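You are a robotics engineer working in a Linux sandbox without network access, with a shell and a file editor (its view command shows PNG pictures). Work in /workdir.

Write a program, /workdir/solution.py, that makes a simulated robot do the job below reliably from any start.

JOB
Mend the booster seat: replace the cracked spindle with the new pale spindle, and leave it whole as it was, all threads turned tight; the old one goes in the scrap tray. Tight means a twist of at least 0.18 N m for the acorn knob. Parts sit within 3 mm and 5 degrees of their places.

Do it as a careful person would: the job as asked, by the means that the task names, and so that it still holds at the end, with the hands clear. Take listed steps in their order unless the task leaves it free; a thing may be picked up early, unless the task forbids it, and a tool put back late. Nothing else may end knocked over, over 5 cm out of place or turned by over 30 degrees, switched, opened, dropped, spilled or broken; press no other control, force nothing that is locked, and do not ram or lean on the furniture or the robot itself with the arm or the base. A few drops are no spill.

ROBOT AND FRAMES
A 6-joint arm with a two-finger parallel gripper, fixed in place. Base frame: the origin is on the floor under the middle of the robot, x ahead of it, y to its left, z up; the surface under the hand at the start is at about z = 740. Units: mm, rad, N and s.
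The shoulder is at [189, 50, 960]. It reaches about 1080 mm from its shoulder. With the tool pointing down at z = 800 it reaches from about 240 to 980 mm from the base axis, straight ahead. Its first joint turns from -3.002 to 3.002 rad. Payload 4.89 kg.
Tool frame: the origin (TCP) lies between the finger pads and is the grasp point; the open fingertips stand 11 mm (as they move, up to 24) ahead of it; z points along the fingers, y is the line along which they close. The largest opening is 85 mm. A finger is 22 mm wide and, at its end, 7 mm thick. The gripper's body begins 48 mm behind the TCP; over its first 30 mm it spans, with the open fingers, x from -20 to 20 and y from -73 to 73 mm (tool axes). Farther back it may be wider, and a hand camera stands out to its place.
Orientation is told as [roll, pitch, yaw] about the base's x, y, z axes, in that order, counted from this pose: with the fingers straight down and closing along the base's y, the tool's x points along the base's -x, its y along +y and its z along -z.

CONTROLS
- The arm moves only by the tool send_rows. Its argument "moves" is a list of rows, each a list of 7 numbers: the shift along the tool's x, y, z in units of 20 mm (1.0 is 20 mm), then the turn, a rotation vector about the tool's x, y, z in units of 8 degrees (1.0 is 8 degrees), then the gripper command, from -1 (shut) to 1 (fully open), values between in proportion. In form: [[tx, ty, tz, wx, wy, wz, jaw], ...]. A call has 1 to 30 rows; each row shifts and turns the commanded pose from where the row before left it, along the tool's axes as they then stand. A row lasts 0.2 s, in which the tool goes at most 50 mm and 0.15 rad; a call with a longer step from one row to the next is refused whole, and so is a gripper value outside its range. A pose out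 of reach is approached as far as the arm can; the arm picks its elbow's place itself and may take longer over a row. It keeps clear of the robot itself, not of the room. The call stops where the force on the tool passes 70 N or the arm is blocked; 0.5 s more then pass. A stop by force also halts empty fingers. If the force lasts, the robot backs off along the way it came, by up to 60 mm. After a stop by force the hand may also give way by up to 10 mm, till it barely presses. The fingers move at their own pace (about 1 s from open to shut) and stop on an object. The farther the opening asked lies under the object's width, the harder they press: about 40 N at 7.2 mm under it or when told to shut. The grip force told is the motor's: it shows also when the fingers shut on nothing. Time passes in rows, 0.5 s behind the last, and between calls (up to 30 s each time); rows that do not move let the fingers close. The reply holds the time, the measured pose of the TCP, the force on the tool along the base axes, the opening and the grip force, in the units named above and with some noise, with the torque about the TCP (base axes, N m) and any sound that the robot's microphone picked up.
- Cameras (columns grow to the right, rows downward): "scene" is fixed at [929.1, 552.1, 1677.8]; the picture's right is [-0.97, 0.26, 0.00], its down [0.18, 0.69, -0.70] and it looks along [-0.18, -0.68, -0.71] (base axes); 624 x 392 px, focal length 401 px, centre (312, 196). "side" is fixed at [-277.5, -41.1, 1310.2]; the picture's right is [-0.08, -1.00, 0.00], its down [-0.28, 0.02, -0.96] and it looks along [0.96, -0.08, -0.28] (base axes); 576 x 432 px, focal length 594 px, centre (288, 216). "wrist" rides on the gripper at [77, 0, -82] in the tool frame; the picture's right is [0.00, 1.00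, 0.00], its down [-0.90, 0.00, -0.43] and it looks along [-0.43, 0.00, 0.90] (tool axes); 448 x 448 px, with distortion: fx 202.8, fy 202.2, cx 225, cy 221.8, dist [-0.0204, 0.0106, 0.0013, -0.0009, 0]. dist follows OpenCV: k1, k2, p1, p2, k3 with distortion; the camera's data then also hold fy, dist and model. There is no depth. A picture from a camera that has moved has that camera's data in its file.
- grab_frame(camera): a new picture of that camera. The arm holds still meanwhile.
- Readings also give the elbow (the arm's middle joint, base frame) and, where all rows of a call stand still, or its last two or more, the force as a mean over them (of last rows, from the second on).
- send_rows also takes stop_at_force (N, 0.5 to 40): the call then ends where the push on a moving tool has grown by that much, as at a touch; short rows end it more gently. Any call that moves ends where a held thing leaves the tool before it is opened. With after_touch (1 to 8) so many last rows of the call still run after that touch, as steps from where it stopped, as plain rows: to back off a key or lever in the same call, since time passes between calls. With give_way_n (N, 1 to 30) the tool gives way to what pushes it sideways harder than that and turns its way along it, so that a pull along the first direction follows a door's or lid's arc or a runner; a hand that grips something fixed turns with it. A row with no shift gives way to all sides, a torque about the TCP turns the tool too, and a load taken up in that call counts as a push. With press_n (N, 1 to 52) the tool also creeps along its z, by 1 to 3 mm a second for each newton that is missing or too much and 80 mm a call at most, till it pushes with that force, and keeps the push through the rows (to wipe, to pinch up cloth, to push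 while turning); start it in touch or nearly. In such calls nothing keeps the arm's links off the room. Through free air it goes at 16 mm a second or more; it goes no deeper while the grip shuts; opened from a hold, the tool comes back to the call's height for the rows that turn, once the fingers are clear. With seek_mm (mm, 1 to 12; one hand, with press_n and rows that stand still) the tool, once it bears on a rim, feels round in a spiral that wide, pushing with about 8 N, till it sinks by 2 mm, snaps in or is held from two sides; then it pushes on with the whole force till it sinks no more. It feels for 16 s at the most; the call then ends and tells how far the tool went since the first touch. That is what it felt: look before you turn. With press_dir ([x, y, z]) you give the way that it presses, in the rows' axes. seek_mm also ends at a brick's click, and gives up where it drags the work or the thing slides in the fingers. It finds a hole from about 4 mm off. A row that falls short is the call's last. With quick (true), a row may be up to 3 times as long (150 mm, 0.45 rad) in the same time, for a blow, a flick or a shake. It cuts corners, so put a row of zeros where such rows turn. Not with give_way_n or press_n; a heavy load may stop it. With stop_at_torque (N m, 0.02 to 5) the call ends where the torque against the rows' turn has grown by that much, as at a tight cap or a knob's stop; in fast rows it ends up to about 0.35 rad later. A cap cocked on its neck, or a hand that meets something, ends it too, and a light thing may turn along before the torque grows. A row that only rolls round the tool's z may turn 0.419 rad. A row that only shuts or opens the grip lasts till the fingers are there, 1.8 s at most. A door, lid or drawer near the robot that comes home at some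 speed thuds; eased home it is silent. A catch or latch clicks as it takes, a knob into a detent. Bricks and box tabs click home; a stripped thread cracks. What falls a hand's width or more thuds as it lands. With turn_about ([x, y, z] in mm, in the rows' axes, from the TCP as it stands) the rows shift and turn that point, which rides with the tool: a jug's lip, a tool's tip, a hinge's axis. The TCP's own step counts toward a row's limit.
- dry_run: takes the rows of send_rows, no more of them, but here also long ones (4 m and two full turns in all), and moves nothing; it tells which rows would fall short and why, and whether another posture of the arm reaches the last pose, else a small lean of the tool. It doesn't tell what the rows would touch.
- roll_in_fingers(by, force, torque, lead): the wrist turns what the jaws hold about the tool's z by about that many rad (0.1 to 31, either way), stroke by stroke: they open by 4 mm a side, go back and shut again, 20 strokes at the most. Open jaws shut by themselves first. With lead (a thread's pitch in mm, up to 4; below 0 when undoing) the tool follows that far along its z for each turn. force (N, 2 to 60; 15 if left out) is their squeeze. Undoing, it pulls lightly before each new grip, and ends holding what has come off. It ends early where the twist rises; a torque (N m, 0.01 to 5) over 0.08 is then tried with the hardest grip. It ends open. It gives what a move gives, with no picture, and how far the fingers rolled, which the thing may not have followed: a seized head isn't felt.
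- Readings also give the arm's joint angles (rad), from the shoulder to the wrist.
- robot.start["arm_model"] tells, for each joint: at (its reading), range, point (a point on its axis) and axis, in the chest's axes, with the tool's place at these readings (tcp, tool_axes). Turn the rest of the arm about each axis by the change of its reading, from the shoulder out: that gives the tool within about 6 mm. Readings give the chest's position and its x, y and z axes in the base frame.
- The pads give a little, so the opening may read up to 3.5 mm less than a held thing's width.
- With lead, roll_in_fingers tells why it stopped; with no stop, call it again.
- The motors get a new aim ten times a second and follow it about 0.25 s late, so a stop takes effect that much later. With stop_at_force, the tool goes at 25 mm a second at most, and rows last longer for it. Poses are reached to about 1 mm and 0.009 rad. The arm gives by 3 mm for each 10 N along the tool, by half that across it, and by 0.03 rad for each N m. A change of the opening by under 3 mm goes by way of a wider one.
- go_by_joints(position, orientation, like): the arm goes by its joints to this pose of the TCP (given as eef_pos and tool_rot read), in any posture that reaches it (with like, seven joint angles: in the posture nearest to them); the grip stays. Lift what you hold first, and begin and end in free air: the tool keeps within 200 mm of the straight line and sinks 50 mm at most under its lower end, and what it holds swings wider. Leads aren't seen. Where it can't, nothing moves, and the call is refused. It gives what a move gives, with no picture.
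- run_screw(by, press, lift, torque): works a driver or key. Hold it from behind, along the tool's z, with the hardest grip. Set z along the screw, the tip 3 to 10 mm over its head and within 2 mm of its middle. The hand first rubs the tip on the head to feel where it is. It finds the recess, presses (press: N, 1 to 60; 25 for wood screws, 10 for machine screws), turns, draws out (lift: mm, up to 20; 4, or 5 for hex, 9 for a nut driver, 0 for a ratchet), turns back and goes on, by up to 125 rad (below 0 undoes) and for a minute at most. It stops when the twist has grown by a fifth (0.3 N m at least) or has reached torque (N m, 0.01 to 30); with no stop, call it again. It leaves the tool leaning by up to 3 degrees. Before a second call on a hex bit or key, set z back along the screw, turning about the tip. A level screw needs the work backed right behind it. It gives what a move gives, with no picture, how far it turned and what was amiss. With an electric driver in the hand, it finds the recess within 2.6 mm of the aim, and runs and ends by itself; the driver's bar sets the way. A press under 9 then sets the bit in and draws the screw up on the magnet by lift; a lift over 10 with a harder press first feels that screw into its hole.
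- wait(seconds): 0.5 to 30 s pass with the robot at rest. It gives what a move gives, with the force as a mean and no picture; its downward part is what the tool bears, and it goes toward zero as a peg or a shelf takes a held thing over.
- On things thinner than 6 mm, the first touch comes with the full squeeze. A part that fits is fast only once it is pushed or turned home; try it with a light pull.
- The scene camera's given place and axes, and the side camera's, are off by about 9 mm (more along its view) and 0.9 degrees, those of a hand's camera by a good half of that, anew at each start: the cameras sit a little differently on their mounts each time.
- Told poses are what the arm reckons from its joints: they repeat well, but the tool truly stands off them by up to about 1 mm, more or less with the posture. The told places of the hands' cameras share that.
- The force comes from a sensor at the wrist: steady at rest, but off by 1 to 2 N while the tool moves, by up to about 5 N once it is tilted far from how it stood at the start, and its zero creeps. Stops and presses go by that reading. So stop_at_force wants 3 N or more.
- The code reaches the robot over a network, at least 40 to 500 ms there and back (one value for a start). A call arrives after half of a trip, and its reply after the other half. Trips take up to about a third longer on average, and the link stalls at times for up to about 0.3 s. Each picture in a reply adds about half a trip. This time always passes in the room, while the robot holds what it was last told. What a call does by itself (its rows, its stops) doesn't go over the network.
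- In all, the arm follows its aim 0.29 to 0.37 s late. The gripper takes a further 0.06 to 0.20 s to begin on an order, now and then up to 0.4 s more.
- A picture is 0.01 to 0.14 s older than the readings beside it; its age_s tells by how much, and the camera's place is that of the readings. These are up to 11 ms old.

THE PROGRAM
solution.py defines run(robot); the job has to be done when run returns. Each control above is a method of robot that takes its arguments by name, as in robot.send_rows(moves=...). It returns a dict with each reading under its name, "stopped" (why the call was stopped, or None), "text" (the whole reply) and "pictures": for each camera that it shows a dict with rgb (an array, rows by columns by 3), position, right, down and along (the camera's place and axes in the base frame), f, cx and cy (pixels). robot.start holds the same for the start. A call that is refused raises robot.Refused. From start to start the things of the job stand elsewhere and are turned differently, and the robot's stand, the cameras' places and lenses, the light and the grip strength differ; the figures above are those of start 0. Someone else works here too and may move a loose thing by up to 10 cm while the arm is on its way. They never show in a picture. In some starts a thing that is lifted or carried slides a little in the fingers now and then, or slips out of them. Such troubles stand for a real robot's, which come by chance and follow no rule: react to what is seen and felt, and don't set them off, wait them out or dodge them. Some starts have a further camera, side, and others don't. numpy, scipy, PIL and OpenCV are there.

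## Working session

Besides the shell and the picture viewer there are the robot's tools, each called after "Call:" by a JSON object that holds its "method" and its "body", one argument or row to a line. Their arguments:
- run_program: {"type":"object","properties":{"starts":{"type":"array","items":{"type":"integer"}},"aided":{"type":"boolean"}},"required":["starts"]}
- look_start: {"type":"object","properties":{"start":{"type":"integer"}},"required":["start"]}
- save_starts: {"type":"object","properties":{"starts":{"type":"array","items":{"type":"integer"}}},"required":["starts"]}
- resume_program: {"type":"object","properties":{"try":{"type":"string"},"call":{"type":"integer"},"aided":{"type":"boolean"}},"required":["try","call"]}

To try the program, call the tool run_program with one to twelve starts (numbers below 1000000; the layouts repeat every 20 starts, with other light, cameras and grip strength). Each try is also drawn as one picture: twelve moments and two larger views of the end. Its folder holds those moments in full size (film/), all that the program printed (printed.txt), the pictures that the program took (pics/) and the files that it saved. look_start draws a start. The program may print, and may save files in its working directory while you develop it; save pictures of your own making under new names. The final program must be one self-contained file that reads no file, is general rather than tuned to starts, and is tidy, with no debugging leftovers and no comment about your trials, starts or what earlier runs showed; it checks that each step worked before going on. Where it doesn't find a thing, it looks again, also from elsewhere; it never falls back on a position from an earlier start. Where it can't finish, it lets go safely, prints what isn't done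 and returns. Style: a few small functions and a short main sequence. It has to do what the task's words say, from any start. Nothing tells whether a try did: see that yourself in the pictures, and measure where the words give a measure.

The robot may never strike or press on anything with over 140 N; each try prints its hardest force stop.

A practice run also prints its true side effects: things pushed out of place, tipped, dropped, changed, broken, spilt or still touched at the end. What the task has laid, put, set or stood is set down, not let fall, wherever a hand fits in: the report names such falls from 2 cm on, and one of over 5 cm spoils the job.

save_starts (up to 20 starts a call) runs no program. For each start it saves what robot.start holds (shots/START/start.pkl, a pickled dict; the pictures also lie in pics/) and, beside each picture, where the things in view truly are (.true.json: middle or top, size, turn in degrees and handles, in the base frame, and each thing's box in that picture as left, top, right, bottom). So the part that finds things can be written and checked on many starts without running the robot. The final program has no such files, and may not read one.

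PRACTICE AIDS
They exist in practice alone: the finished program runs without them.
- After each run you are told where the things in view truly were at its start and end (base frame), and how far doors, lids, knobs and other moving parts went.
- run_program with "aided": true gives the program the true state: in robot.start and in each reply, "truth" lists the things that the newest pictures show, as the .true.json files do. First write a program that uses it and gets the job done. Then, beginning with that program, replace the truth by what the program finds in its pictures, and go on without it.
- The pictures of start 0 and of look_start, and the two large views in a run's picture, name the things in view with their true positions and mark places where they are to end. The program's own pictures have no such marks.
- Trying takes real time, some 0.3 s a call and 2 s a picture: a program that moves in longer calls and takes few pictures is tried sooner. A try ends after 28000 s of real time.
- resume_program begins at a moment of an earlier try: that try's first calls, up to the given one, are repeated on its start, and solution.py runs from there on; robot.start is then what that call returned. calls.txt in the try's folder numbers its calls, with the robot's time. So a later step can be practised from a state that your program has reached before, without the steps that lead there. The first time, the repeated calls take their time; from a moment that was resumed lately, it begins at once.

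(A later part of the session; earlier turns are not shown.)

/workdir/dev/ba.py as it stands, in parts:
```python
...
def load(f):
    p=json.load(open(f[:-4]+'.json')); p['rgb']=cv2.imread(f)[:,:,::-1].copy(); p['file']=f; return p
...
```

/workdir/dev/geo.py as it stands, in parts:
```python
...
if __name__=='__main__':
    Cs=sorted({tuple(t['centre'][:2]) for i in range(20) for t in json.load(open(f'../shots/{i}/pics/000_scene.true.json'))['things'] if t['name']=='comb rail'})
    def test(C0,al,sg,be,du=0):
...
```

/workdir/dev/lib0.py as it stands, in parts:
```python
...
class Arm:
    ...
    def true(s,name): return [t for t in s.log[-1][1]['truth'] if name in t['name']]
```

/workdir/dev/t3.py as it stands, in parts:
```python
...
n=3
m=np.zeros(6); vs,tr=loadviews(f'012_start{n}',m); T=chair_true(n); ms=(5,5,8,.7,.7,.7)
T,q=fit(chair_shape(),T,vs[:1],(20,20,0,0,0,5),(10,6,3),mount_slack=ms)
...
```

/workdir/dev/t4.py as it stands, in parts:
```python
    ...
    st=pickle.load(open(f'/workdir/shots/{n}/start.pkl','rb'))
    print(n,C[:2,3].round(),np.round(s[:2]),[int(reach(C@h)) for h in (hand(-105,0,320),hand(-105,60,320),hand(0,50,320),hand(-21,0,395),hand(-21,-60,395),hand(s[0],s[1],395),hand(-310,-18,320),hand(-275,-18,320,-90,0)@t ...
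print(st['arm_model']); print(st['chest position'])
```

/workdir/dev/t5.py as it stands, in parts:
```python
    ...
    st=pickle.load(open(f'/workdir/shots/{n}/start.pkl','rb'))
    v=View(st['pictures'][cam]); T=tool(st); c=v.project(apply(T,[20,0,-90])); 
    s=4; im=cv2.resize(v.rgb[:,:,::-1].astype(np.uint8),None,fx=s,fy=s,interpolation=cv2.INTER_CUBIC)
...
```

View /workdir/v/m.png

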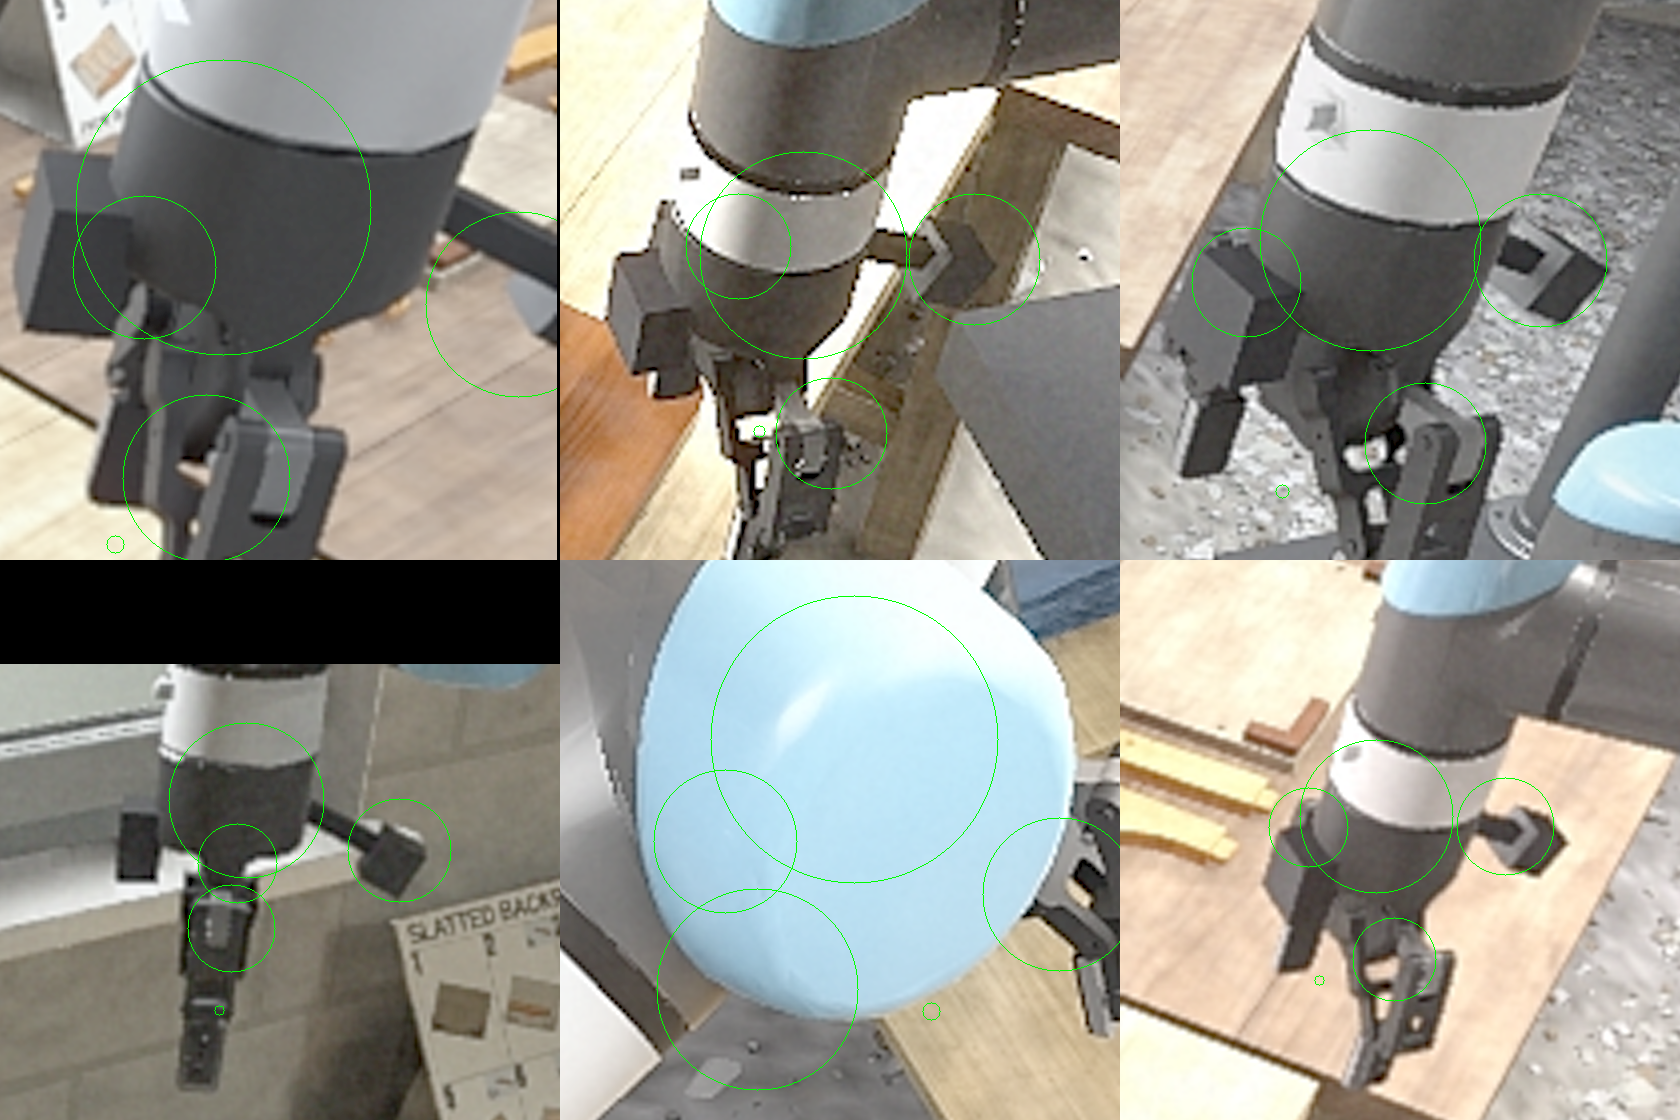

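```bash
cd /workdir/dev; cat > prog.py <<'EOF'
"""Mend the booster seat: swap its cracked spindle for the new pale one.

Lengths are in mm and angles in degrees. Poses are 4 x 4 matrices. A part's frame has its origin under the part's
middle and z up; the seat's has it on the bench under the rail, with x along the rail and y towards the back.
"""
import cv2
import numpy as np
from numpy.linalg import inv, norm
from scipy.ndimage import gaussian_filter1d, map_coordinates
from scipy.spatial import cKDTree
from scipy.spatial.transform import Rotation
from scipy.special import expit

BENCH = 740.0
SEAT_TOP = 74.0
SOCKET_FLOOR = 60.0
RAIL_BOTTOM = 199.0
KNOB_BOTTOM = 229.0
STUD_LENGTH = 12.0
THREAD_LENGTH = 6.5
POSTS = (105.0, -105.0)
SOCKETS = (-63.0, -21.0, 21.0, 63.0)
SPINDLE_LENGTH = 151.0
STAND_FLOOR = 10.0
TRAY_FLOOR = 4.0

STROKE = 310.0
STROKE_LEAD = STROKE / 360
TIGHT = 0.3
TRIES = 5


class Setback(Exception):
    """A step did not work out and may be tried again."""


def require(condition, complaint):
    if not condition:
        raise Setback(complaint)


# ---------------------------------------------------------------- poses

def shift(x=0.0, y=0.0, z=0.0):
    pose = np.eye(4)
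    pose[:3, 3] = x, y, z
    return pose


def turn(x=0.0, y=0.0, z=0.0):
    pose = np.eye(4)
    pose[:3, :3] = Rotation.from_rotvec([x, y, z], degrees=True).as_matrix()
    return pose


def nudge(six):
    return shift(*six[:3]) @ turn(*six[3:])


def as_six(pose):
    return np.r_[pose[:3, 3], Rotation.from_matrix(pose[:3, :3]).as_rotvec(degrees=True)]


def apply(pose, points):
    return np.asarray(points, float) @ pose[:3, :3].T + pose[:3, 3]


def hand(x=0.0, y=0.0, z=0.0, yaw=0.0, pitch=0.0):
    """A tool pose pointing down, the camera on the -y side at yaw 0; pitch lowers the camera's side."""
    return shift(x, y, z) @ turn(z=90 + yaw) @ turn(y=180 - pitch)


def bearing(vector):
    return np.degrees(np.arctan2(vector[1], vector[0]))


def nearest_turn(angle, to):
    return to + (angle - to + 180) % 360 - 180


# ---------------------------------------------------------------- shapes
# A solid is a stack of rings (rings x points x 3) and a shape is a list of solids.

def capped(rings):
    rings = np.asarray(rings, float)
    first, last = (np.broadcast_to(ring.mean(0), ring.shape)[None] for ring in rings[[0, -1]])
    return [np.concatenate([first, rings, last])]


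def lathe(profile, sides=20):
    """A turned shape, from its (height, radius) profile."""
    angle = np.arange(sides) * 2 * np.pi / sides
    return capped([np.c_[r * np.cos(angle), r * np.sin(angle), np.full(sides, z)] for z, r in profile])


def prism(plan, low, high):
    return capped([np.c_[plan, np.full(len(plan), z)] for z in (low, high)])


def mirrored(half):
    return half + [(-x, y) for x, y in reversed(half)]


def slab(length, width, low, high):
    return prism(mirrored([(length / 2, -width / 2), (length / 2, width / 2)]), low, high)


def moved(pose, shape):
    return [apply(pose, solid) for solid in shape]


def on_posts(shape):
    return [solid for x in POSTS for solid in moved(shift(x), shape)]


SEAT_PLAN = [(100, -188), (113, -186), (125, -179), (134, -168), (138, -150), (140.5, -90), (141, -60),
             (139.5, -35), (137, -10), (134, 10), (126, 23), (110, 30)]
POST_PROFILE = [(74, 12), (88, 9), (126, 12.7), (182, 8.8), (199, 11), (199, 6), (224, 6), (227.5, 4), (227.5, 3),
                (241, 3)]
SPINDLE_PROFILE = [(0, 3.5), (2, 5), (14, 5), (14, 7.5), (26, 6.5), (56, 9), (139, 4.7), (146, 4.5), (151, 1.5)]
KNOB_PROFILE = [(0, 9), (3, 10.5), (11, 13.5), (18, 14), (25, 12), (32, 7), (35, 2)]
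RAIL_FACE = [(130, 0), (130, 22), (128, 27), (122, 30), (82, 30), (58, 43), (50, 46), (20, 49.5)]
TRAY_PLAN = [(92, -50), (100, -42), (100, 42), (92, 50)]

SEAT = prism(mirrored(SEAT_PLAN), 50, SEAT_TOP) + on_posts(lathe(POST_PROFILE))
SPINDLE = lathe(SPINDLE_PROFILE)
KNOB = lathe(KNOB_PROFILE)
RAIL = moved(turn(x=90), prism(mirrored(RAIL_FACE), -11, 11)) + on_posts(lathe([(29.9, 6.4), (30.1, 6.4)]))
STAND = lathe([(-STAND_FLOOR, 48), (14, 48)], 12)
TRAY = prism(mirrored(TRAY_PLAN), 0, 24)


def hand_shape(width):
    """A slightly generous hull of the gripper as its camera sees it, in the tool frame."""
    y, tip = width / 2, np.interp(width, [0, 30, 60, 85], [24, 23, 18.5, 11])
    pad = [(y - 0.5, tip + 1), (y - 0.5, tip - 40), (y + 10, tip - 40), (y + 10, tip + 1)]
    links = [(y - 0.5, tip - 38), (12, -58), (12, -75), (75, -75), (y * 0.4 + 60, -55), (y + 20, tip - 38)]
    finger = moved(turn(z=90) @ turn(x=90), prism(pad, -12, 12) + prism(links, -18, 18))
    return finger + moved(turn(z=180), finger) + slab(42, 80, -75, -54)


def faces(solid):
    """The four corners and the outward area vector of each face."""
    following = np.roll(solid, -1, 1)
    a, b, c, d = solid[:-1], following[:-1], following[1:], solid[1:]
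    area = np.cross(c - a, d - b) / 2
    area[[0, -1]] = area[[0, -1]].mean(1, keepdims=True)
    return a, b, c, d, area


def surface(shape, count):
    """Points spread evenly over a shape, with their outward normals."""
    a, b, c, d, area = (np.concatenate([part.reshape(-1, 3) for part in parts]) for parts in zip(*map(faces, shape)))
    total = np.cumsum(norm(area, axis=1))
    k = np.searchsorted(total, (np.arange(count) + 0.5) / count * total[-1])
    u, v = (np.arange(count) * [[0.7549], [0.5698]] % 1)[..., None]
    points = (a[k] * (1 - u) + b[k] * u) * (1 - v) + (d[k] * (1 - u) + c[k] * u) * v
    return points, area[k] / norm(area[k], axis=1, keepdims=True)


def hidden(points, eye, shape):
    """Which points lie behind the shape, seen from the eye."""
    covered = np.zeros(len(points), bool)
    for solid in shape:
        a, b, c, d = (corner.reshape(-1, 3) - eye for corner in faces(solid)[:4])
        triangles = np.concatenate([np.stack([a, b, c], 2), np.stack([a, c, d], 2)])
        weights = inv(triangles[np.linalg.det(triangles) < -1e-3]) @ (points - eye).T
        covered |= ((weights.min(1) > 0) & (weights.sum(1) > 1)).any(0)
    return covered


def outline(shape, eye, spacing):
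    """Points and tangents along the silhouettes and sharp edges that face the eye, spacing radians apart."""
    starts, ends = [], []
    for solid in shape:
        a, b, _, d, area = faces(solid)
        normal = area / (norm(area, axis=2, keepdims=True) + 1e-9)
        front = (normal * (eye - a)).sum(2) > 0
        lengthwise = front != np.roll(front, 1, 1)
        sharp = (normal[1:] * normal[:-1]).sum(2) < 0.3
        around = (front[1:] != front[:-1]) | (front[1:] & sharp)
        starts += [a[lengthwise], a[1:][around]]
        ends += [d[lengthwise], b[1:][around]]
    start = np.concatenate(starts)
    edge = np.concatenate(ends) - start
    length = norm(edge, axis=1)
    angle = length / norm(start + edge / 2 - eye, axis=1)
    total = np.cumsum(angle)
    marks = np.arange(spacing / 2, total[-1], spacing)
    k = np.searchsorted(total, marks)
    return start[k] + edge[k] * (1 - (total[k] - marks) / angle[k])[:, None], edge[k] / length[k, None]


# ---------------------------------------------------------------- pictures

class View:
    """An undistorted picture. mount corrects the camera's told pose; blind is what the hand puts in its way."""

    def __init__(self, picture, mount=None, blind=()):
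        self.focal = np.array([picture["f"], picture.get("fy", picture["f"])])
        self.centre = np.array([picture["cx"], picture["cy"]])
        self.size = np.array(picture["rgb"].shape[1::-1])
        lens = np.array([[self.focal[0], 0, self.centre[0]], [0, self.focal[1], self.centre[1]], [0, 0, 1]])
        maps = cv2.initUndistortRectifyMap(lens, np.array(picture.get("dist", [0] * 5), float), None, lens,
                                           tuple(self.size), cv2.CV_32FC1)
        self.rgb = cv2.remap(np.float32(picture["rgb"]), *maps, cv2.INTER_CUBIC,
                             borderMode=cv2.BORDER_REPLICATE).clip(0, 255)
        self.told = shift(*picture["position"])
        self.told[:3, :3] = Rotation.from_matrix(np.c_[picture["right"], picture["down"], picture["along"]]).as_matrix()
        self.mount = np.zeros(6) if mount is None else mount
        self.blind = list(blind)

    @property
    def pose(self):
        return self.told @ nudge(self.mount)

    def project(self, points, pose=None):
        local = apply(inv(self.pose if pose is None else pose), points)
        return local[..., :2] / np.maximum(local[..., 2:], 1) * self.focal + self.centre

    def colours(self, pixels):
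        return np.stack([map_coordinates(self.rgb[..., k], [pixels[..., 1], pixels[..., 0]], order=1, mode="nearest")
                         for k in range(3)], -1)

    def evidence(self, colour, known):
        """How well each pixel has the colour, from 0 to 1; NaN where the hand or a known shape is."""
        level = np.log(cv2.GaussianBlur(self.rgb, (0, 0), 0.7) + 3)
        image = colour(level[..., 0] - level[..., 1], level[..., 1] - level[..., 2])
        mask = np.zeros(image.shape, np.uint8)
        for solid in self.blind + list(known):
            for quad in self.project(np.stack(faces(solid)[:4], 2)).reshape(-1, 4, 2):
                cv2.fillConvexPoly(mask, np.int32(quad.clip(-1e4, 1e4).round()), 1)
        return np.where(cv2.dilate(mask, np.ones((5, 5))), np.nan, image).astype(np.float32)


# Colours are told apart by the logarithms of red over green and of green over blue.

def red(warm, yellow):
    return expit((warm - 0.3) / 0.03)


def grey(warm, yellow):
    return expit((0.13 - yellow) / 0.025) * expit((0.12 - warm) / 0.025)


def ochre(warm, yellow):
    return expit((yellow - 0.42) / 0.04) * expit((yellow - warm - 0.1) / 0.04)


def bare_wood(warm, yellow):
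    return expit((yellow - warm - 0.03) / 0.02) * expit((yellow - 0.13) / 0.02) * expit((0.27 - warm) / 0.02)


def plan_view(views, images, grid, height):
    """The mean evidence at the points of a level grid; 0.3 where no view shows them."""
    points = np.dstack([grid, np.full(grid.shape[:2], height)])
    seen = np.array([cv2.remap(image, np.float32(view.project(points)), None, cv2.INTER_LINEAR, borderValue=np.nan)
                     for view, image in zip(views, images)])
    return (np.nansum(seen, 0) + 0.03) / (np.isfinite(seen).sum(0) + 0.1)


def level_grid(centre, cells, step):
    offsets = np.arange(-cells, cells + 1) * step
    return np.dstack(np.meshgrid(offsets, offsets, indexing="ij")) + centre[:2]


def search(shape, colour, views, rests, centre, radius, known=(), step=4.0):
    """The pose in which the shape stands out best by its colour, and by how much (up to 1).

    rests are the ways it may lie, as poses at x = y = 0; each is tried everywhere within radius of centre.
    """
    points, normals = surface(shape, 240)
    probes = []
    for rest in rests:
        wall = abs(normals @ rest[2, :3]) < 0.7
        pairs = np.stack([points - 5 * normals, points + 11 * normals], 1)[wall]
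        probes.append(np.rint(apply(rest, pairs[::max(1, len(pairs) // 60)]) / [step, step, 6]).astype(int))
    every = np.concatenate(probes).reshape(-1, 3)
    cells, border = int(radius / step), abs(every[:, :2]).max()
    grid, images = level_grid(centre, cells + border, step), [view.evidence(colour, known) for view in views]
    plans = {z: np.float32(plan_view(views, images, grid, 6 * z)) for z in set(every[:, 2])}

    def window(x, y, z):
        return plans[z][border + x:border + x + 2 * cells + 1, border + y:border + y + 2 * cells + 1]

    best = -1.0, None
    for rest, pairs in zip(rests, probes):
        score = sum(window(*inside) - window(*outside) for inside, outside in pairs) / len(pairs)
        x, y = np.unravel_index(score.argmax(), score.shape)
        if score[x, y] > best[0]:
            best = score[x, y], shift(*grid[border + x, border + y]) @ rest
    return best[1], best[0]


def visible_outline(view, shape, others):
    """The outline points of a shape that the view shows, with their normals in the picture."""
    eye = view.pose[:3, 3]
    points, tangents = outline(shape, eye, 3.0 / view.focal[0])
    pixels = view.project(points)
    keep = ((pixels > 6) & (pixels < view.size - 7)).all(1)
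    points, tangents, pixels = points[keep], tangents[keep], pixels[keep]
    ray = (points - eye) / norm(points - eye, axis=1, keepdims=True)
    side = np.cross(tangents, ray)
    side /= norm(side, axis=1, keepdims=True) + 1e-9
    keep = ~hidden(points - 0.7 * ray, eye, shape)
    for margin in (-1.5, 1.5):
        keep &= ~hidden(points + margin * side - 3 * ray, eye, view.blind + list(others))
    along = view.project(points + 0.1 * tangents) - pixels
    normals = along[:, ::-1] * [1, -1] / (norm(along, axis=1, keepdims=True) + 1e-9)
    return points[keep], normals[keep]


def edge_offsets(view, pixels, normals, reach):
    """The distance along each normal to the likeliest colour edge, and that edge's contrast."""
    steps = np.arange(-reach - 2, reach + 2.1, 0.5)
    line = pixels[:, None] + steps[:, None] * normals[:, None]
    across = normals[:, None, ::-1] * [1, -1]
    colour = sum(view.colours(line + k * across) for k in (-1, 0, 1)) / 3
    slope = gaussian_filter1d(colour, 1.2, axis=1, order=1) * 2
    tint = slope - colour * ((slope * colour).sum(2) / ((colour ** 2).sum(2) + 30))[..., None]
    contrast = np.sqrt((slope ** 2).sum(2) + 8 * (tint ** 2).sum(2))
    peak = (contrast > np.roll(contrast, 1, 1)) & (contrast >= np.roll(contrast, -1, 1)) & (abs(steps) <= reach)
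    best = (peak * np.sqrt(contrast) * np.exp(-(steps / reach) ** 2)).argmax(1).clip(1, len(steps) - 2)
    rows = np.arange(len(best))
    before, top, after = (contrast[rows, best + k] for k in (-1, 0, 1))
    fine = (0.25 * (after - before) / np.maximum(2 * top - before - after, 1e-6)).clip(-0.5, 0.5)
    return steps[best] + fine, top * peak[rows, best]


def fit(shape, pose, views, slack, others=(), reaches=(6, 4, 2.5, 2), mount_slack=(0,) * 6):
    """Fit the shape's outline to the edges in the views; returns the pose and the share of the outline found.

    slack is the expected error of each of the pose's six parameters (0 holds it), and mount_slack that of the hand
    camera's mount, which is then refined in place. reaches are the pixels searched in each round.
    """
    slack = np.r_[slack, mount_slack].astype(float)
    free = np.flatnonzero(slack)
    state = np.r_[np.zeros(6), views[0].mount]

    def pixels(view, points, at):
        return view.project(apply(pose @ nudge(at[:6]), points), view.told @ nudge(at[6:]))

    def along_normals(at):
        return np.concatenate([(pixels(view, points, at) * normals).sum(1) for view, points, normals in seen])

    for reach in reaches:
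        now = pose @ nudge(state[:6])
        outlines = [visible_outline(view, moved(now, shape), others) for view in views]
        seen = [(view, apply(inv(now), points), normals) for view, (points, normals) in zip(views, outlines)
                if len(points)]
        if sum(len(points) for _, points, _ in seen) < 12:
            return pose, 0.0
        jacobian = np.stack([along_normals(state + np.eye(12)[k] / 100) - along_normals(state) for k in free], 1) * 100
        for _ in range(2):
            offset, contrast = np.concatenate(
                [edge_offsets(view, pixels(view, points, state), normals, reach) for view, points, normals in seen], 1)
            step = np.zeros(len(free))
            for _ in range(8):
                miss = offset - jacobian @ step
                weight = contrast ** 2 / (contrast ** 2 + 100) / (1 + (4 * miss / reach) ** 2) / 2
                step = np.linalg.solve(jacobian.T * weight @ jacobian + np.diag(slack[free] ** -2),
                                       jacobian.T * weight @ offset - state[free] / slack[free] ** 2)
            state[free] += step
        views[0].mount[:] = state[6:]
    return pose @ nudge(state[:6]), np.mean((abs(miss) < 0.8) & (contrast > 4))
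EOF
cat > tools.py <<'EOF'
import pickle,json,glob,sys,time
import numpy as np,cv2
np.set_printoptions(precision=2,suppress=True,linewidth=180)
import prog as V
from prog import *
six=as_six
def tool(r):
    T=shift(*r['eef_pos']); T[:3,:3]=Rotation.from_euler('xyz',r['tool_rot']).as_matrix()@np.diag([-1.,1,-1]); return T
def loadviews(run,mount):
    log=pickle.load(open(f'/workdir/runs/{run}/log.pkl','rb'))
    return [View(g['pictures']['wrist'],mount,moved(tool(r),hand_shape(r['width']))) for r,g in log if 'wrist' in g['pictures']],[g.get('truth') for r,g in log if 'wrist' in g['pictures']]
def truth(n): return {t['name']:t for f in glob.glob(f'/workdir/shots/{n%20}/pics/*.true.json') for t in json.load(open(f))['things']}
def chair_true(n):
    T=json.load(open(f'/workdir/shots/{n%20}/pics/000_scene.true.json'))['things']
    c=np.mean([t['centre'][:2] for t in T if t['name'] in('dark spindle','cracked spindle','comb rail','acorn knob')],0)
    return shift(*c,740)@turn(z=-135)
def chair_shape(sockets=SOCKETS,rail=True,knobs=POSTS):
    s=list(V.SEAT)
    for x in sockets: s+=moved(shift(x,0,SOCKET_FLOOR),V.SPINDLE)
    if rail: s+=moved(shift(z=RAIL_BOTTOM),V.RAIL)
    for x in knobs: s+=moved(shift(x,0,KNOB_BOTTOM),V.KNOB)
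    return s
def draw(view,shape,s=2,others=(),hand=True,gam=1):
    im=cv2.resize((255*(view.rgb[:,:,::-1]/255)**gam).astype(np.uint8),None,fx=s,fy=s,interpolation=cv2.INTER_CUBIC)
    def dot(p,c): cv2.circle(im,tuple(np.round(((p+.5)*s-.5)*8).astype(int)),7,c,-1,cv2.LINE_AA,3)
    if hand and view.blind:
        p,_=outline(view.blind,view.pose[:3,3],.015)
        for q in view.project(p[~hidden(p+(view.pose[:3,3]-p)*.01,view.pose[:3,3],view.blind)]):
            if abs(q).max()<2000: dot(q,(255,0,255))
    if len(shape):
        p,n=visible_outline(view,shape,others)
        if len(p):
            px=view.project(p); o,c=edge_offsets(view,px,n,2)
            for q,oo,cc in zip(px,o,c): dot(q,(0,255,0) if abs(oo)<.8 and cc>4 else (255,128,0))
    return im
def sheet(ims,cols,name='m'):
    ims=list(ims); H=max(i.shape[0] for i in ims);W=max(i.shape[1] for i in ims)
    ims=[cv2.copyMakeBorder(i,0,H-i.shape[0],0,W-i.shape[1],0) for i in ims]
    while len(ims)%cols: ims.append(np.zeros_like(ims[0]))
    cv2.imwrite(f'/workdir/v/{name}.png',np.vstack([np.hstack(ims[r:r+cols]) for r in range(0,len(ims),cols)]))
MS=(5,5,8,.7,.7,.7)
def calibrated(n):
    m=np.zeros(6); vs,tr=loadviews(f'012_start{n}',m); T=chair_true(n)
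    T,q=fit(chair_shape(),T,vs[:1],(20,20,0,0,0,5),reaches=(10,6,3),mount_slack=MS)
    T,q=fit(chair_shape(),T,vs[:5],(20,20,2,0,0,5),reaches=(10,6,4,2.5,2),mount_slack=MS)
    return vs,T,m,q
EOF
cat > t6.py <<'EOF'
from tools import *
shape=SEAT+moved(shift(z=RAIL_BOTTOM),RAIL)
for n in range(20):
    st=pickle.load(open(f'/workdir/shots/{n}/start.pkl','rb')); out=[]
    for cams in (['scene'],[c for c in st['pictures'] if c!='wrist']):
        vs=[View(st['pictures'][c]) for c in cams]; t=time.time()
        P,s=search(shape,red,vs,[shift(z=BENCH)@turn(z=y) for y in range(0,360,10)],np.array([500,0]),700,step=8)
        out+=[six(inv(chair_true(n))@P)[[0,1,5]].round(),round(float(s),2),round(time.time()-t,1)]
    print(n,*out)
EOF
python3 t6.py
```

```text
0 [-9. 24.  5.] 0.35 0.1 [ 87.   7. -55.] 0.21 0.2
1 [-48. -21.  15.] 0.34 0.1 [ -8. -27.  15.] 0.22 0.2
2 [-26. -25.   5.] 0.36 0.1 [-43. -19.   5.] 0.22 0.2
3 [ 4. 31. -5.] 0.32 0.1 [ 4. 19.  5.] 0.19 0.2
4 [ -9. -33.   5.] 0.33 0.1 [ -9. -33.   5.] 0.22 0.2
5 [-21.   3.   5.] 0.31 0.1 [98.  9. 35.] 0.24 0.2
6 [-53.  18.   5.] 0.4 0.1 [-13.  12.   5.] 0.22 0.2
7 [-7.  3.  5.] 0.37 0.1 [-7.  3.  5.] 0.29 0.2
8 [-19.  13.   5.] 0.38 0.1 [-19.  13.   5.] 0.36 0.2
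9 [ 8. -9. -5.] 0.36 0.1 [-15.  93.  45.] 0.23 0.2
10 [-100.   10.   35.] 0.26 0.1 [ -54.   33. -155.] 0.19 0.2
11 [-24.  -7.   5.] 0.33 0.1 [-30. -24.   5.] 0.28 0.2
12 [18. -1.  5.] 0.32 0.1 [-10.  -7.   5.] 0.24 0.2
13 [-8. 20.  5.] 0.32 0.1 [128.   9.  35.] 0.24 0.2
14 [-9.  3. -5.] 0.39 0.1 [-4.  9. -5.] 0.29 0.2
15 [ 3. 27. -5.] 0.34 0.1 [-82.  33.  45.] 0.2 0.2
16 [ 2. 15.  5.] 0.36 0.1 [-9. 15.  5.] 0.24 0.2
17 [-1.  1.  5.] 0.35 0.1 [22.  1. -5.] 0.23 0.2
18 [ 1. 25.  5.] 0.31 0.1 [-169.  -54.   35.] 0.21 0.2
19 [-30.  26.   5.] 0.33 0.1 [-19.  15.   5.] 0.26 0.2
```

```bash
cd /workdir/dev; cat > t7.py <<'EOF'
from tools import *
shape=SEAT+moved(shift(z=RAIL_BOTTOM),RAIL)
ims=[]
for n in range(10):
    vs,T,m,q=calibrated(n); m0=m.copy(); m[:]=0
    P,s=search(shape,red,vs[:1],[shift(z=BENCH)@turn(z=y) for y in range(0,360,6)],T[:2,3]+[70,-50],250,step=5)
    m[:]=m0
    out=[six(inv(T)@P)[[0,1,5]].round(),round(float(s),2)]
    th=truth(n); known=moved(T,chair_shape())
    TT=shift(*th['scrap']['top'][:2],740)@turn(z=th['scrap']['yaw'])
    P,s=search(TRAY,grey,vs[:1],[shift(z=BENCH)@turn(z=y) for y in range(-180,0,6)],T[:2,3],500,known)
    P2,q=fit(TRAY,P,vs[:1],(8,8,0,0,0,4),known)
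    out+=['tray',six(inv(TT)@P)[[0,1,5]].round(),round(float(s),2),six(inv(TT)@P2)[[0,1,5]].round(1),round(q,2)]
    TS=shift(*th['pale spindle']['centre'][:2],750); vv=[vs[k] for k in (0,6)]
    P,s=search(SPINDLE,ochre,vv,[shift(z=750)],T[:2,3],550,known,step=3)
    P2,q=fit(SPINDLE,P,vv,(8,8,0,0,0,0),known+moved(P,STAND))
    out+=['sp',six(inv(TS)@P)[:2].round(),round(float(s),2),six(inv(TS)@P2)[:2].round(1),round(q,2)]
    for v in (vs[0],vs[2]):
        sc=[]
        for x in SOCKETS:
            c=v.colours(v.project(apply(T,[(x+d,0,z) for z in range(85,180) for d in (-1.5,0,1.5)])))[:,1]
            sc.append(np.percentile(c,93)/np.median(c))
        out+=[np.round(sc,1)]
    print(n,*out)
    g=level_grid(T[:2,3],75,8); vv=[vs[k] for k in (0,5,6)]
    ims.append(np.uint8(cv2.resize(plan_view(vv,[v.evidence(bare_wood,known) for v in vv],g,740),None,fx=2.5,fy=2.5)*255))
    ims.append(np.uint8(np.nan_to_num(vs[0].evidence(ochre,known),nan=.3)*255))
sheet(ims[::2]+ims[1::2],5)
EOF
python3 t7.py
```

```text
0 [ 11. -25.  -3.] 0.33 tray [-10.   4.   1.] 0.69 [-1.4  1.2 -2.5] 0.53 sp [-1.  1.] 0.65 [-2.9  2.5] 0.76 [1.1 3.7 1.1 1.2] [1.2 3.9 1.1 1.2]
1 [ 11. -18. 177.] 0.3 tray [-10.   3.   1.] 0.62 [-2.4 -1.   0.2] 0.81 sp [-5. -4.] 0.34 [-4.4 -6.5] 0.26 [1.1 4.  1.1 1.2] [1.2 3.6 1.1 1.3]
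2 [-0. -7.  3.] 0.32 tray [-7.  1.  1.] 0.78 [-2.1 -0.5  0.2] 0.72 sp [-0.  1.] 0.46 [0.2 0.1] 0.86 [1.1 4.  1.1 1.2] [1.2 3.9 1.1 1.2]
3 [0. 0. 3.] 0.36 tray [-10.   4.   1.] 0.69 [0.1 0.  0.3] 0.58 sp [-2.  0.] 0.39 [ 1.4 -0.5] 0.78 [1.1 3.5 1.1 1.2] [1.1 3.9 1.2 1.2]
4 [ 14. -21.  -3.] 0.3 tray [-7.  1.  1.] 0.81 [ 0.3 -2.   0.2] 0.66 sp [2. 1.] 0.36 [ 0.5 -1.5] 0.75 [1.1 3.4 1.1 1.2] [1.1 3.8 1.1 1.2]
5 [ -7. -14.   3.] 0.33 tray [-6.  1.  1.] 0.72 [ 1.5 -0.9 -0.1] 0.66 sp [1. 3.] 0.6 [-1.1  0.4] 0.86 [1.1 3.8 1.1 1.2] [1.1 3.9 1.1 1.2]
6 [   4.  -11. -171.] 0.29 tray [-10.   4.   1.] 0.66 [-2.9 -1.2  0.1] 0.81 sp [2. 2.] 0.65 [0.1 0.7] 0.83 [1.1 4.8 1.2 1.3] [1.1 4.  1.2 1.3]
7 [-4.  4.  3.] 0.33 tray [-4.  3.  1.] 0.78 [-1.7 -2.2  0. ] 0.7 sp [3. 1.] 0.41 [-1.9  1.5] 0.88 [1.1 3.7 1.2 1.3] [1.1 3.9 1.1 1.4]
8 [-4. -4.  3.] 0.31 tray [-9.  4.  1.] 0.73 [-3.5 -0.9 -0.2] 0.67 sp [2. 4.] 0.57 [-0.7  0.7] 0.77 [1.1 3.5 1.1 1.2] [1.1 3.8 1.2 1.3]
9 [  4. -25.  -3.] 0.28 tray [-10.   4.   1.] 0.62 [-1.1  0.4  0.5] 0.64 sp [1. 0.] 0.62 [-0.9  0.4] 0.67 [1.1 3.9 1.1 1.2] [1.1 3.7 1.1 1.2]
```

View /workdir/v/m.png

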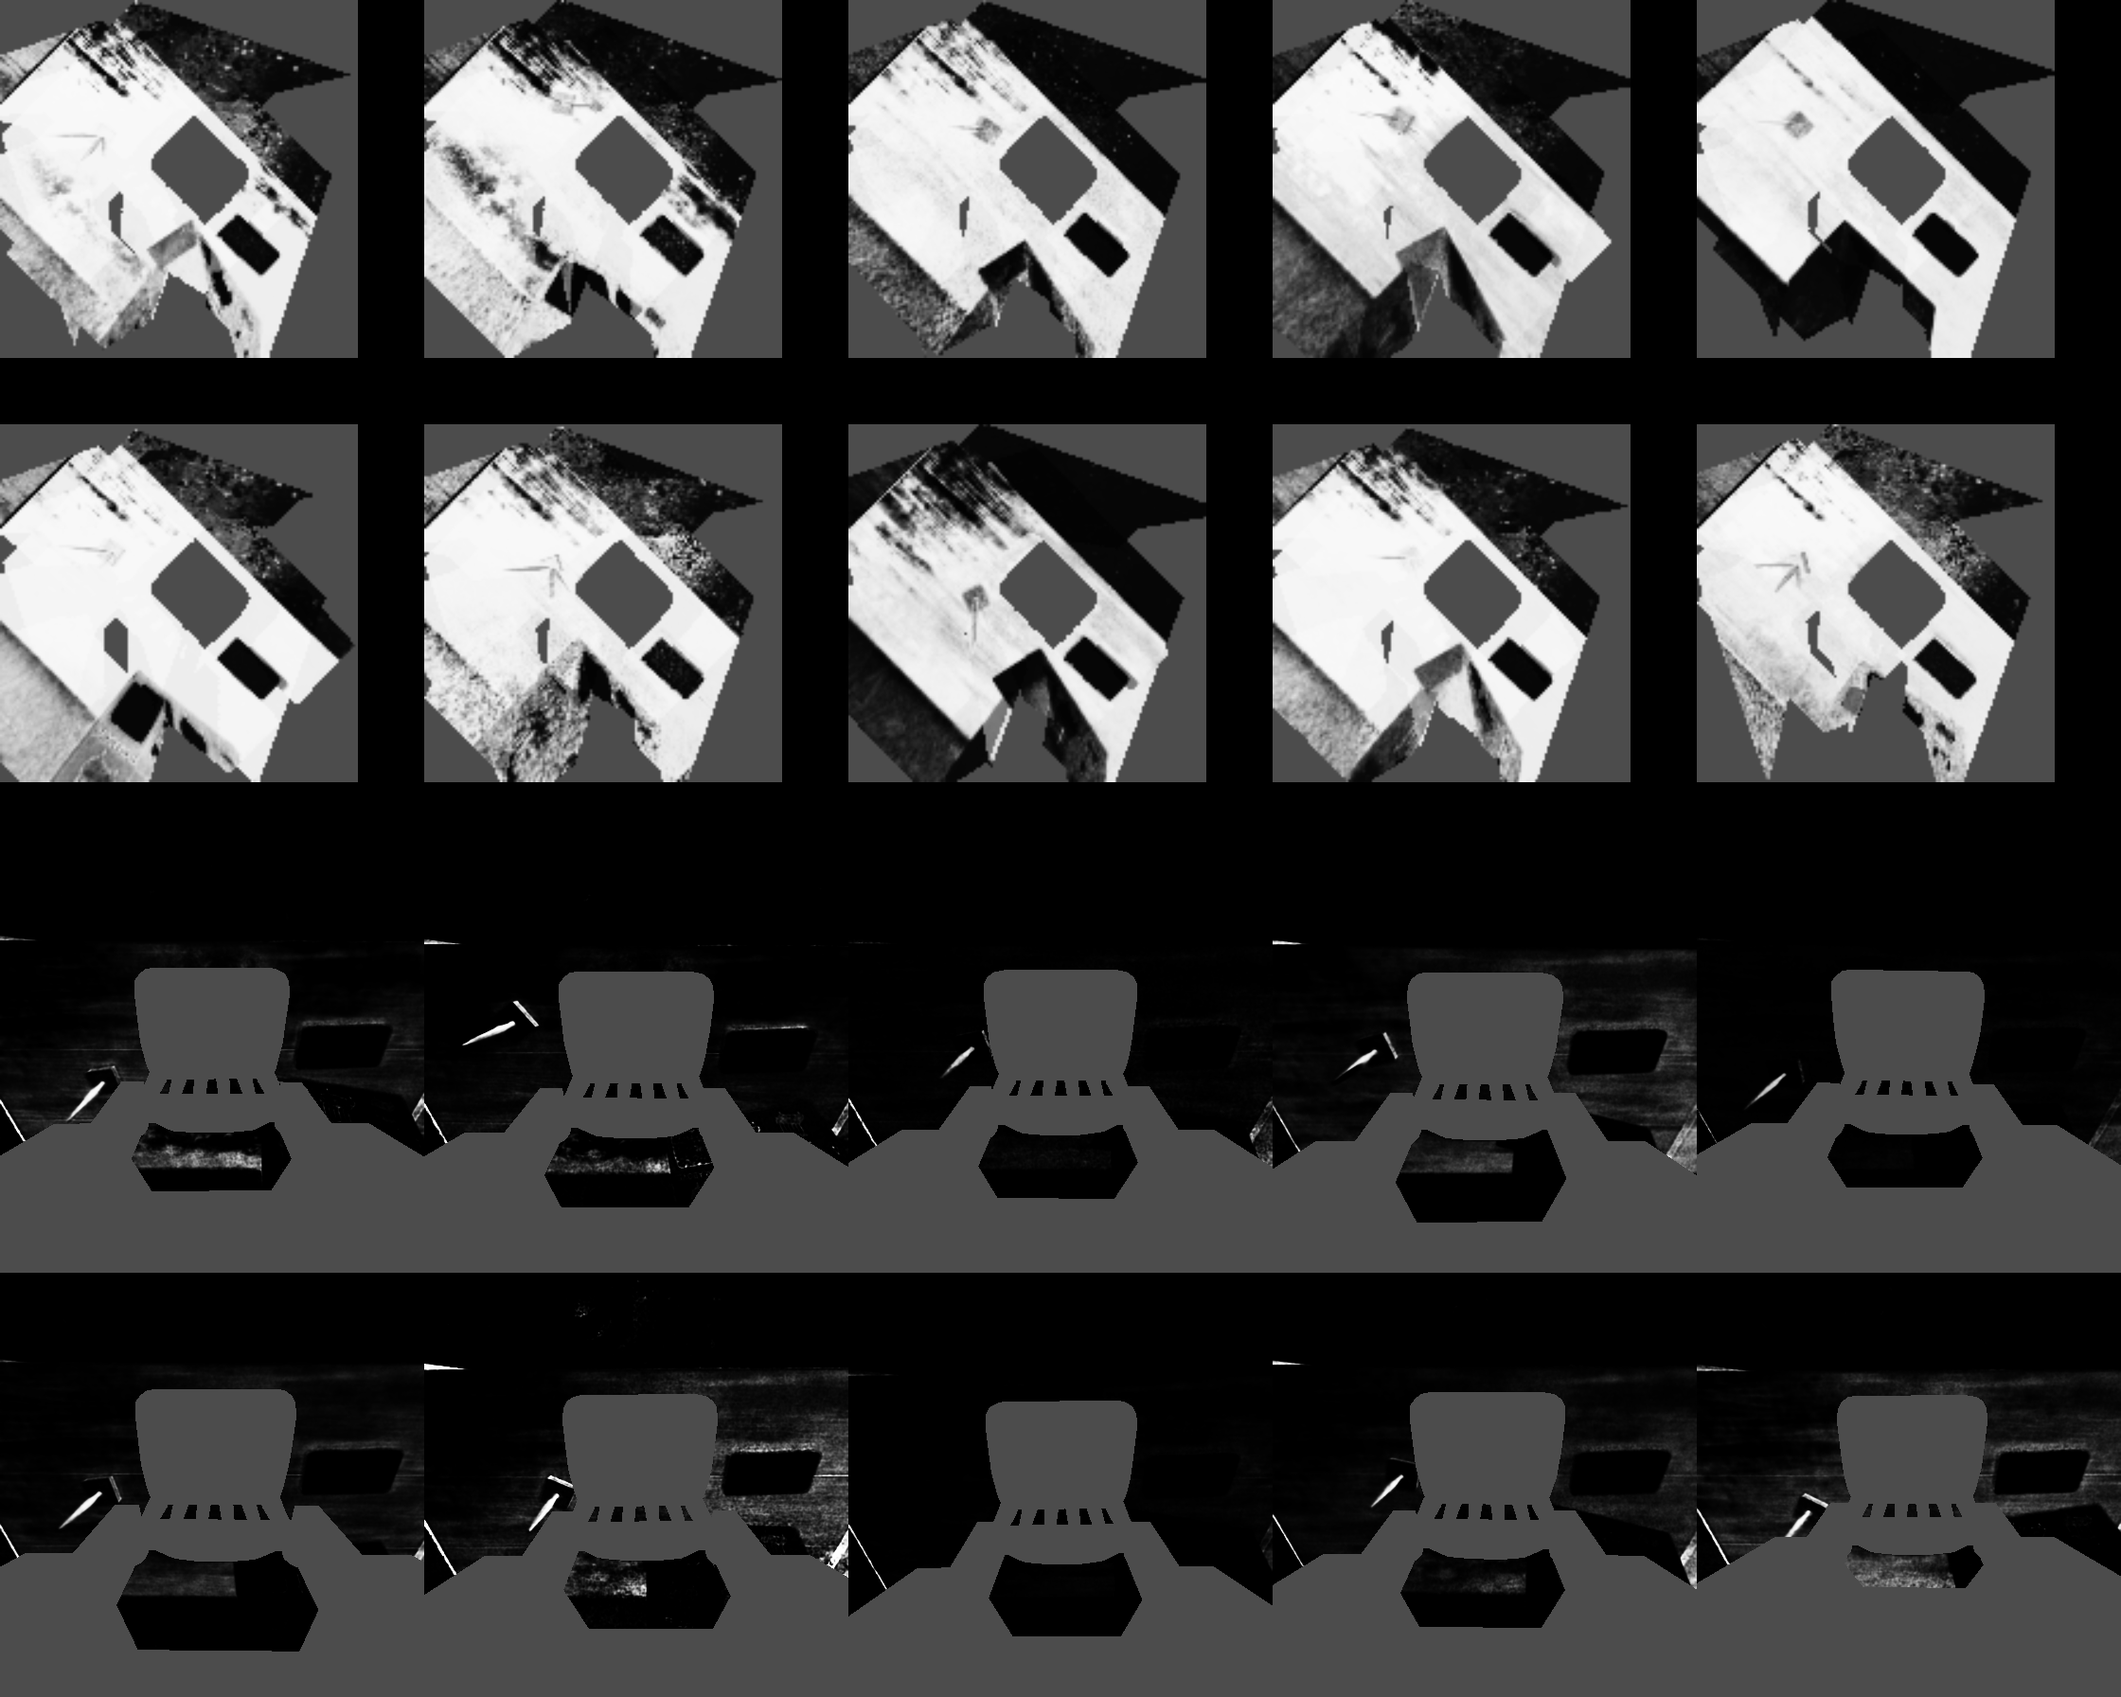

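```bash
cd /workdir/dev; python3 - <<'EOF'
s=open('prog.py').read()
s=s.replace('''def search(shape, colour, views, rests, centre, radius, known=(), step=4.0):
    """The pose in which the shape stands out best by its colour, and by how much (up to 1).

    rests are the ways it may lie, as poses at x = y = 0; each is tried everywhere within radius of centre.
    """
    points, normals = surface(shape, 240)
    probes = []
    for rest in rests:
        wall = abs(normals @ rest[2, :3]) < 0.7
        pairs = np.stack([points - 5 * normals, points + 11 * normals], 1)[wall]
        probes.append(np.rint(apply(rest, pairs[::max(1, len(pairs) // 60)]) / [step, step, 6]).astype(int))
''','''def silhouette_probes(shape, eye, margin):
    """Pairs of points just inside and just outside the shape's silhouette."""
    points, normals = surface(shape, 600)
    outside = points + margin * normals
    pairs = np.stack([points - 5 * normals, outside], 1)[~hidden(2 * outside - eye, eye, shape)]
    return pairs[::max(1, len(pairs) // 60)]


def search(shape, colour, views, rests, centre, radius, known=(), step=4.0, eye=(0, 0, 1e4)):
    """The pose in which the shape stands out best by its colour, and by how much (up to 1).

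    rests are the ways it may lie, as poses at x = y = 0; each is tried everywhere within radius of centre.
    """
    probes = [np.rint(silhouette_probes(moved(rest, shape), np.array(eye), 3 * step) / [step, step, 6]).astype(int)
              for rest in rests]
''')
s=s.replace('''image = colour(level[..., 0] - level[..., 1], level[..., 1] - level[..., 2])''','''image = colour(level[..., 0] - level[..., 1], level[..., 1] - level[..., 2], self.rgb[..., 1])''')
s=s.replace("(warm, yellow):","(warm, yellow, bright):").replace("of red over green and of green over blue.","of red over green and of green over blue, and by the green level.")
s=s.replace('''    return expit((yellow - warm - 0.03) / 0.02) * expit((yellow - 0.13) / 0.02) * expit((0.27 - warm) / 0.02)''','''    wood = expit((yellow - warm - 0.03) / 0.02) * expit((yellow - 0.13) / 0.02) * expit((0.27 - warm) / 0.02)
    return np.maximum(wood, expit((bright - 225) / 5))''')
open('prog.py','w').write(s)
EOF
cat > t6.py <<'EOF'
from tools import *
shape=SEAT+moved(shift(z=RAIL_BOTTOM),RAIL)
for n in range(20):
    st=pickle.load(open(f'/workdir/shots/{n}/start.pkl','rb')); out=[]
    vs=[View(st['pictures']['scene'])]; t=time.time(); c=np.array([600,0,0]); r=700
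    for k in range(2):
        P,s=search(shape,red,vs,[shift(z=BENCH)@turn(z=y) for y in range(0,360,10)],c,r,step=8,eye=vs[0].pose[:3,3]-[*c[:2],0]); c=P[:3,3]; r=100
        out+=[six(inv(chair_true(n))@P)[[0,1,5]].round(),round(float(s),2),round(time.time()-t,1)]
    if n<10:
        vs,_=loadviews(f'012_start{n}',np.zeros(6)); T=chair_true(n); c=T[:3,3]+[50,-40,0]
        P,s=search(shape,red,vs[:1],[shift(z=BENCH)@turn(z=y) for y in range(0,360,6)],c,200,step=5,eye=vs[0].pose[:3,3]-[*c[:2],0])
        out+=['wrist',six(inv(chair_true(n))@P)[[0,1,5]].round(),round(float(s),2)]
        P,q=fit(chair_shape(),P,vs[:1],(20,20,0,0,0,5),reaches=(14,10,6,3),mount_slack=MS)
        out+=[six(inv(chair_true(n))@P)[[0,1,5]].round(1),round(float(q),2)]
    print(n,*out)
EOF
python3 t6.py
```

```text
0 [-1. 16.  5.] 0.61 0.4 [-6. 21.  5.] 0.69 0.6 wrist [ 4. -4. -3.] 0.44 [ 1.4 -3.5 -0.1] 0.92
1 [-34. -24.   5.] 0.5 0.3 [-34. -24.   5.] 0.57 0.5 wrist [ 4. -4. -3.] 0.45 [ 4.  -0.4 -0.1] 0.96
2 [-23. -28.   5.] 0.6 0.3 [-29. -22.   5.] 0.67 0.5 wrist [0. 0. 3.] 0.45 [1.2 0.4 0. ] 0.97
3 [-10.  22.  -5.] 0.64 0.3 [-5. 28. -5.] 0.58 0.5 wrist [0. 7. 3.] 0.53 [ 1.7  4.9 -0.2] 0.79
4 [ -6. -24.   5.] 0.48 0.3 [ -1. -18.   5.] 0.44 0.5 wrist [ 7.  0. -3.] 0.47 [ 3.4 -0.3 -0.9] 0.93
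5 [-23.  -5.   5.] 0.6 0.3 [-18.   1.   5.] 0.53 0.5 wrist [ -4. -11.   3.] 0.49 [-1.1 -8.1 -0. ] 0.96
6 [-33.   9.   5.] 0.63 0.3 [-38.  15.   5.] 0.66 0.5 wrist [-7. -7. -3.] 0.49 [-5.7 -0.5  0.3] 0.95
7 [1. 6. 5.] 0.53 0.3 [7. 0. 5.] 0.64 0.4 wrist [-4. 11.  3.] 0.49 [-3.1  8.3  0.2] 0.93
8 [-21.  16.   5.] 0.69 0.3 [-16.  10.   5.] 0.64 0.5 wrist [-0. -7. -3.] 0.51 [ 1.6  0.3 -0.2] 0.76
9 [ -1. -12.   5.] 0.66 0.3 [ -1. -12.   5.] 0.68 0.4 wrist [  -0. -148. -177.] 0.43 [  -3.1 -144.  -179.8] 0.43
10 [-29. -16.   5.] 0.49 0.3 [-35. -10.   5.] 0.53 0.5
11 [-21. -21.   5.] 0.57 0.3 [-21. -10.   5.] 0.55 0.5
12 [32. -4.  5.] 0.45 0.3 [32. -4.  5.] 0.54 0.5
13 [17. 17. -5.] 0.64 0.3 [ 0. 12.  5.] 0.62 0.5
14 [-12.  -5.   5.] 0.64 0.3 [-12.  -5.   5.] 0.62 0.4
15 [ 0. 18.  5.] 0.65 0.3 [ 6. 24.  5.] 0.66 0.4
16 [ 5. 12.  5.] 0.67 0.3 [11. 17.  5.] 0.69 0.4
17 [25. -1. -5.] 0.61 0.3 [13. -1.  5.] 0.64 0.4
18 [-7. 22.  5.] 0.67 0.3 [ 4. 22.  5.] 0.65 0.4
19 [-21.  17.   5.] 0.61 0.3 [-21.  17.   5.] 0.66 0.4
```

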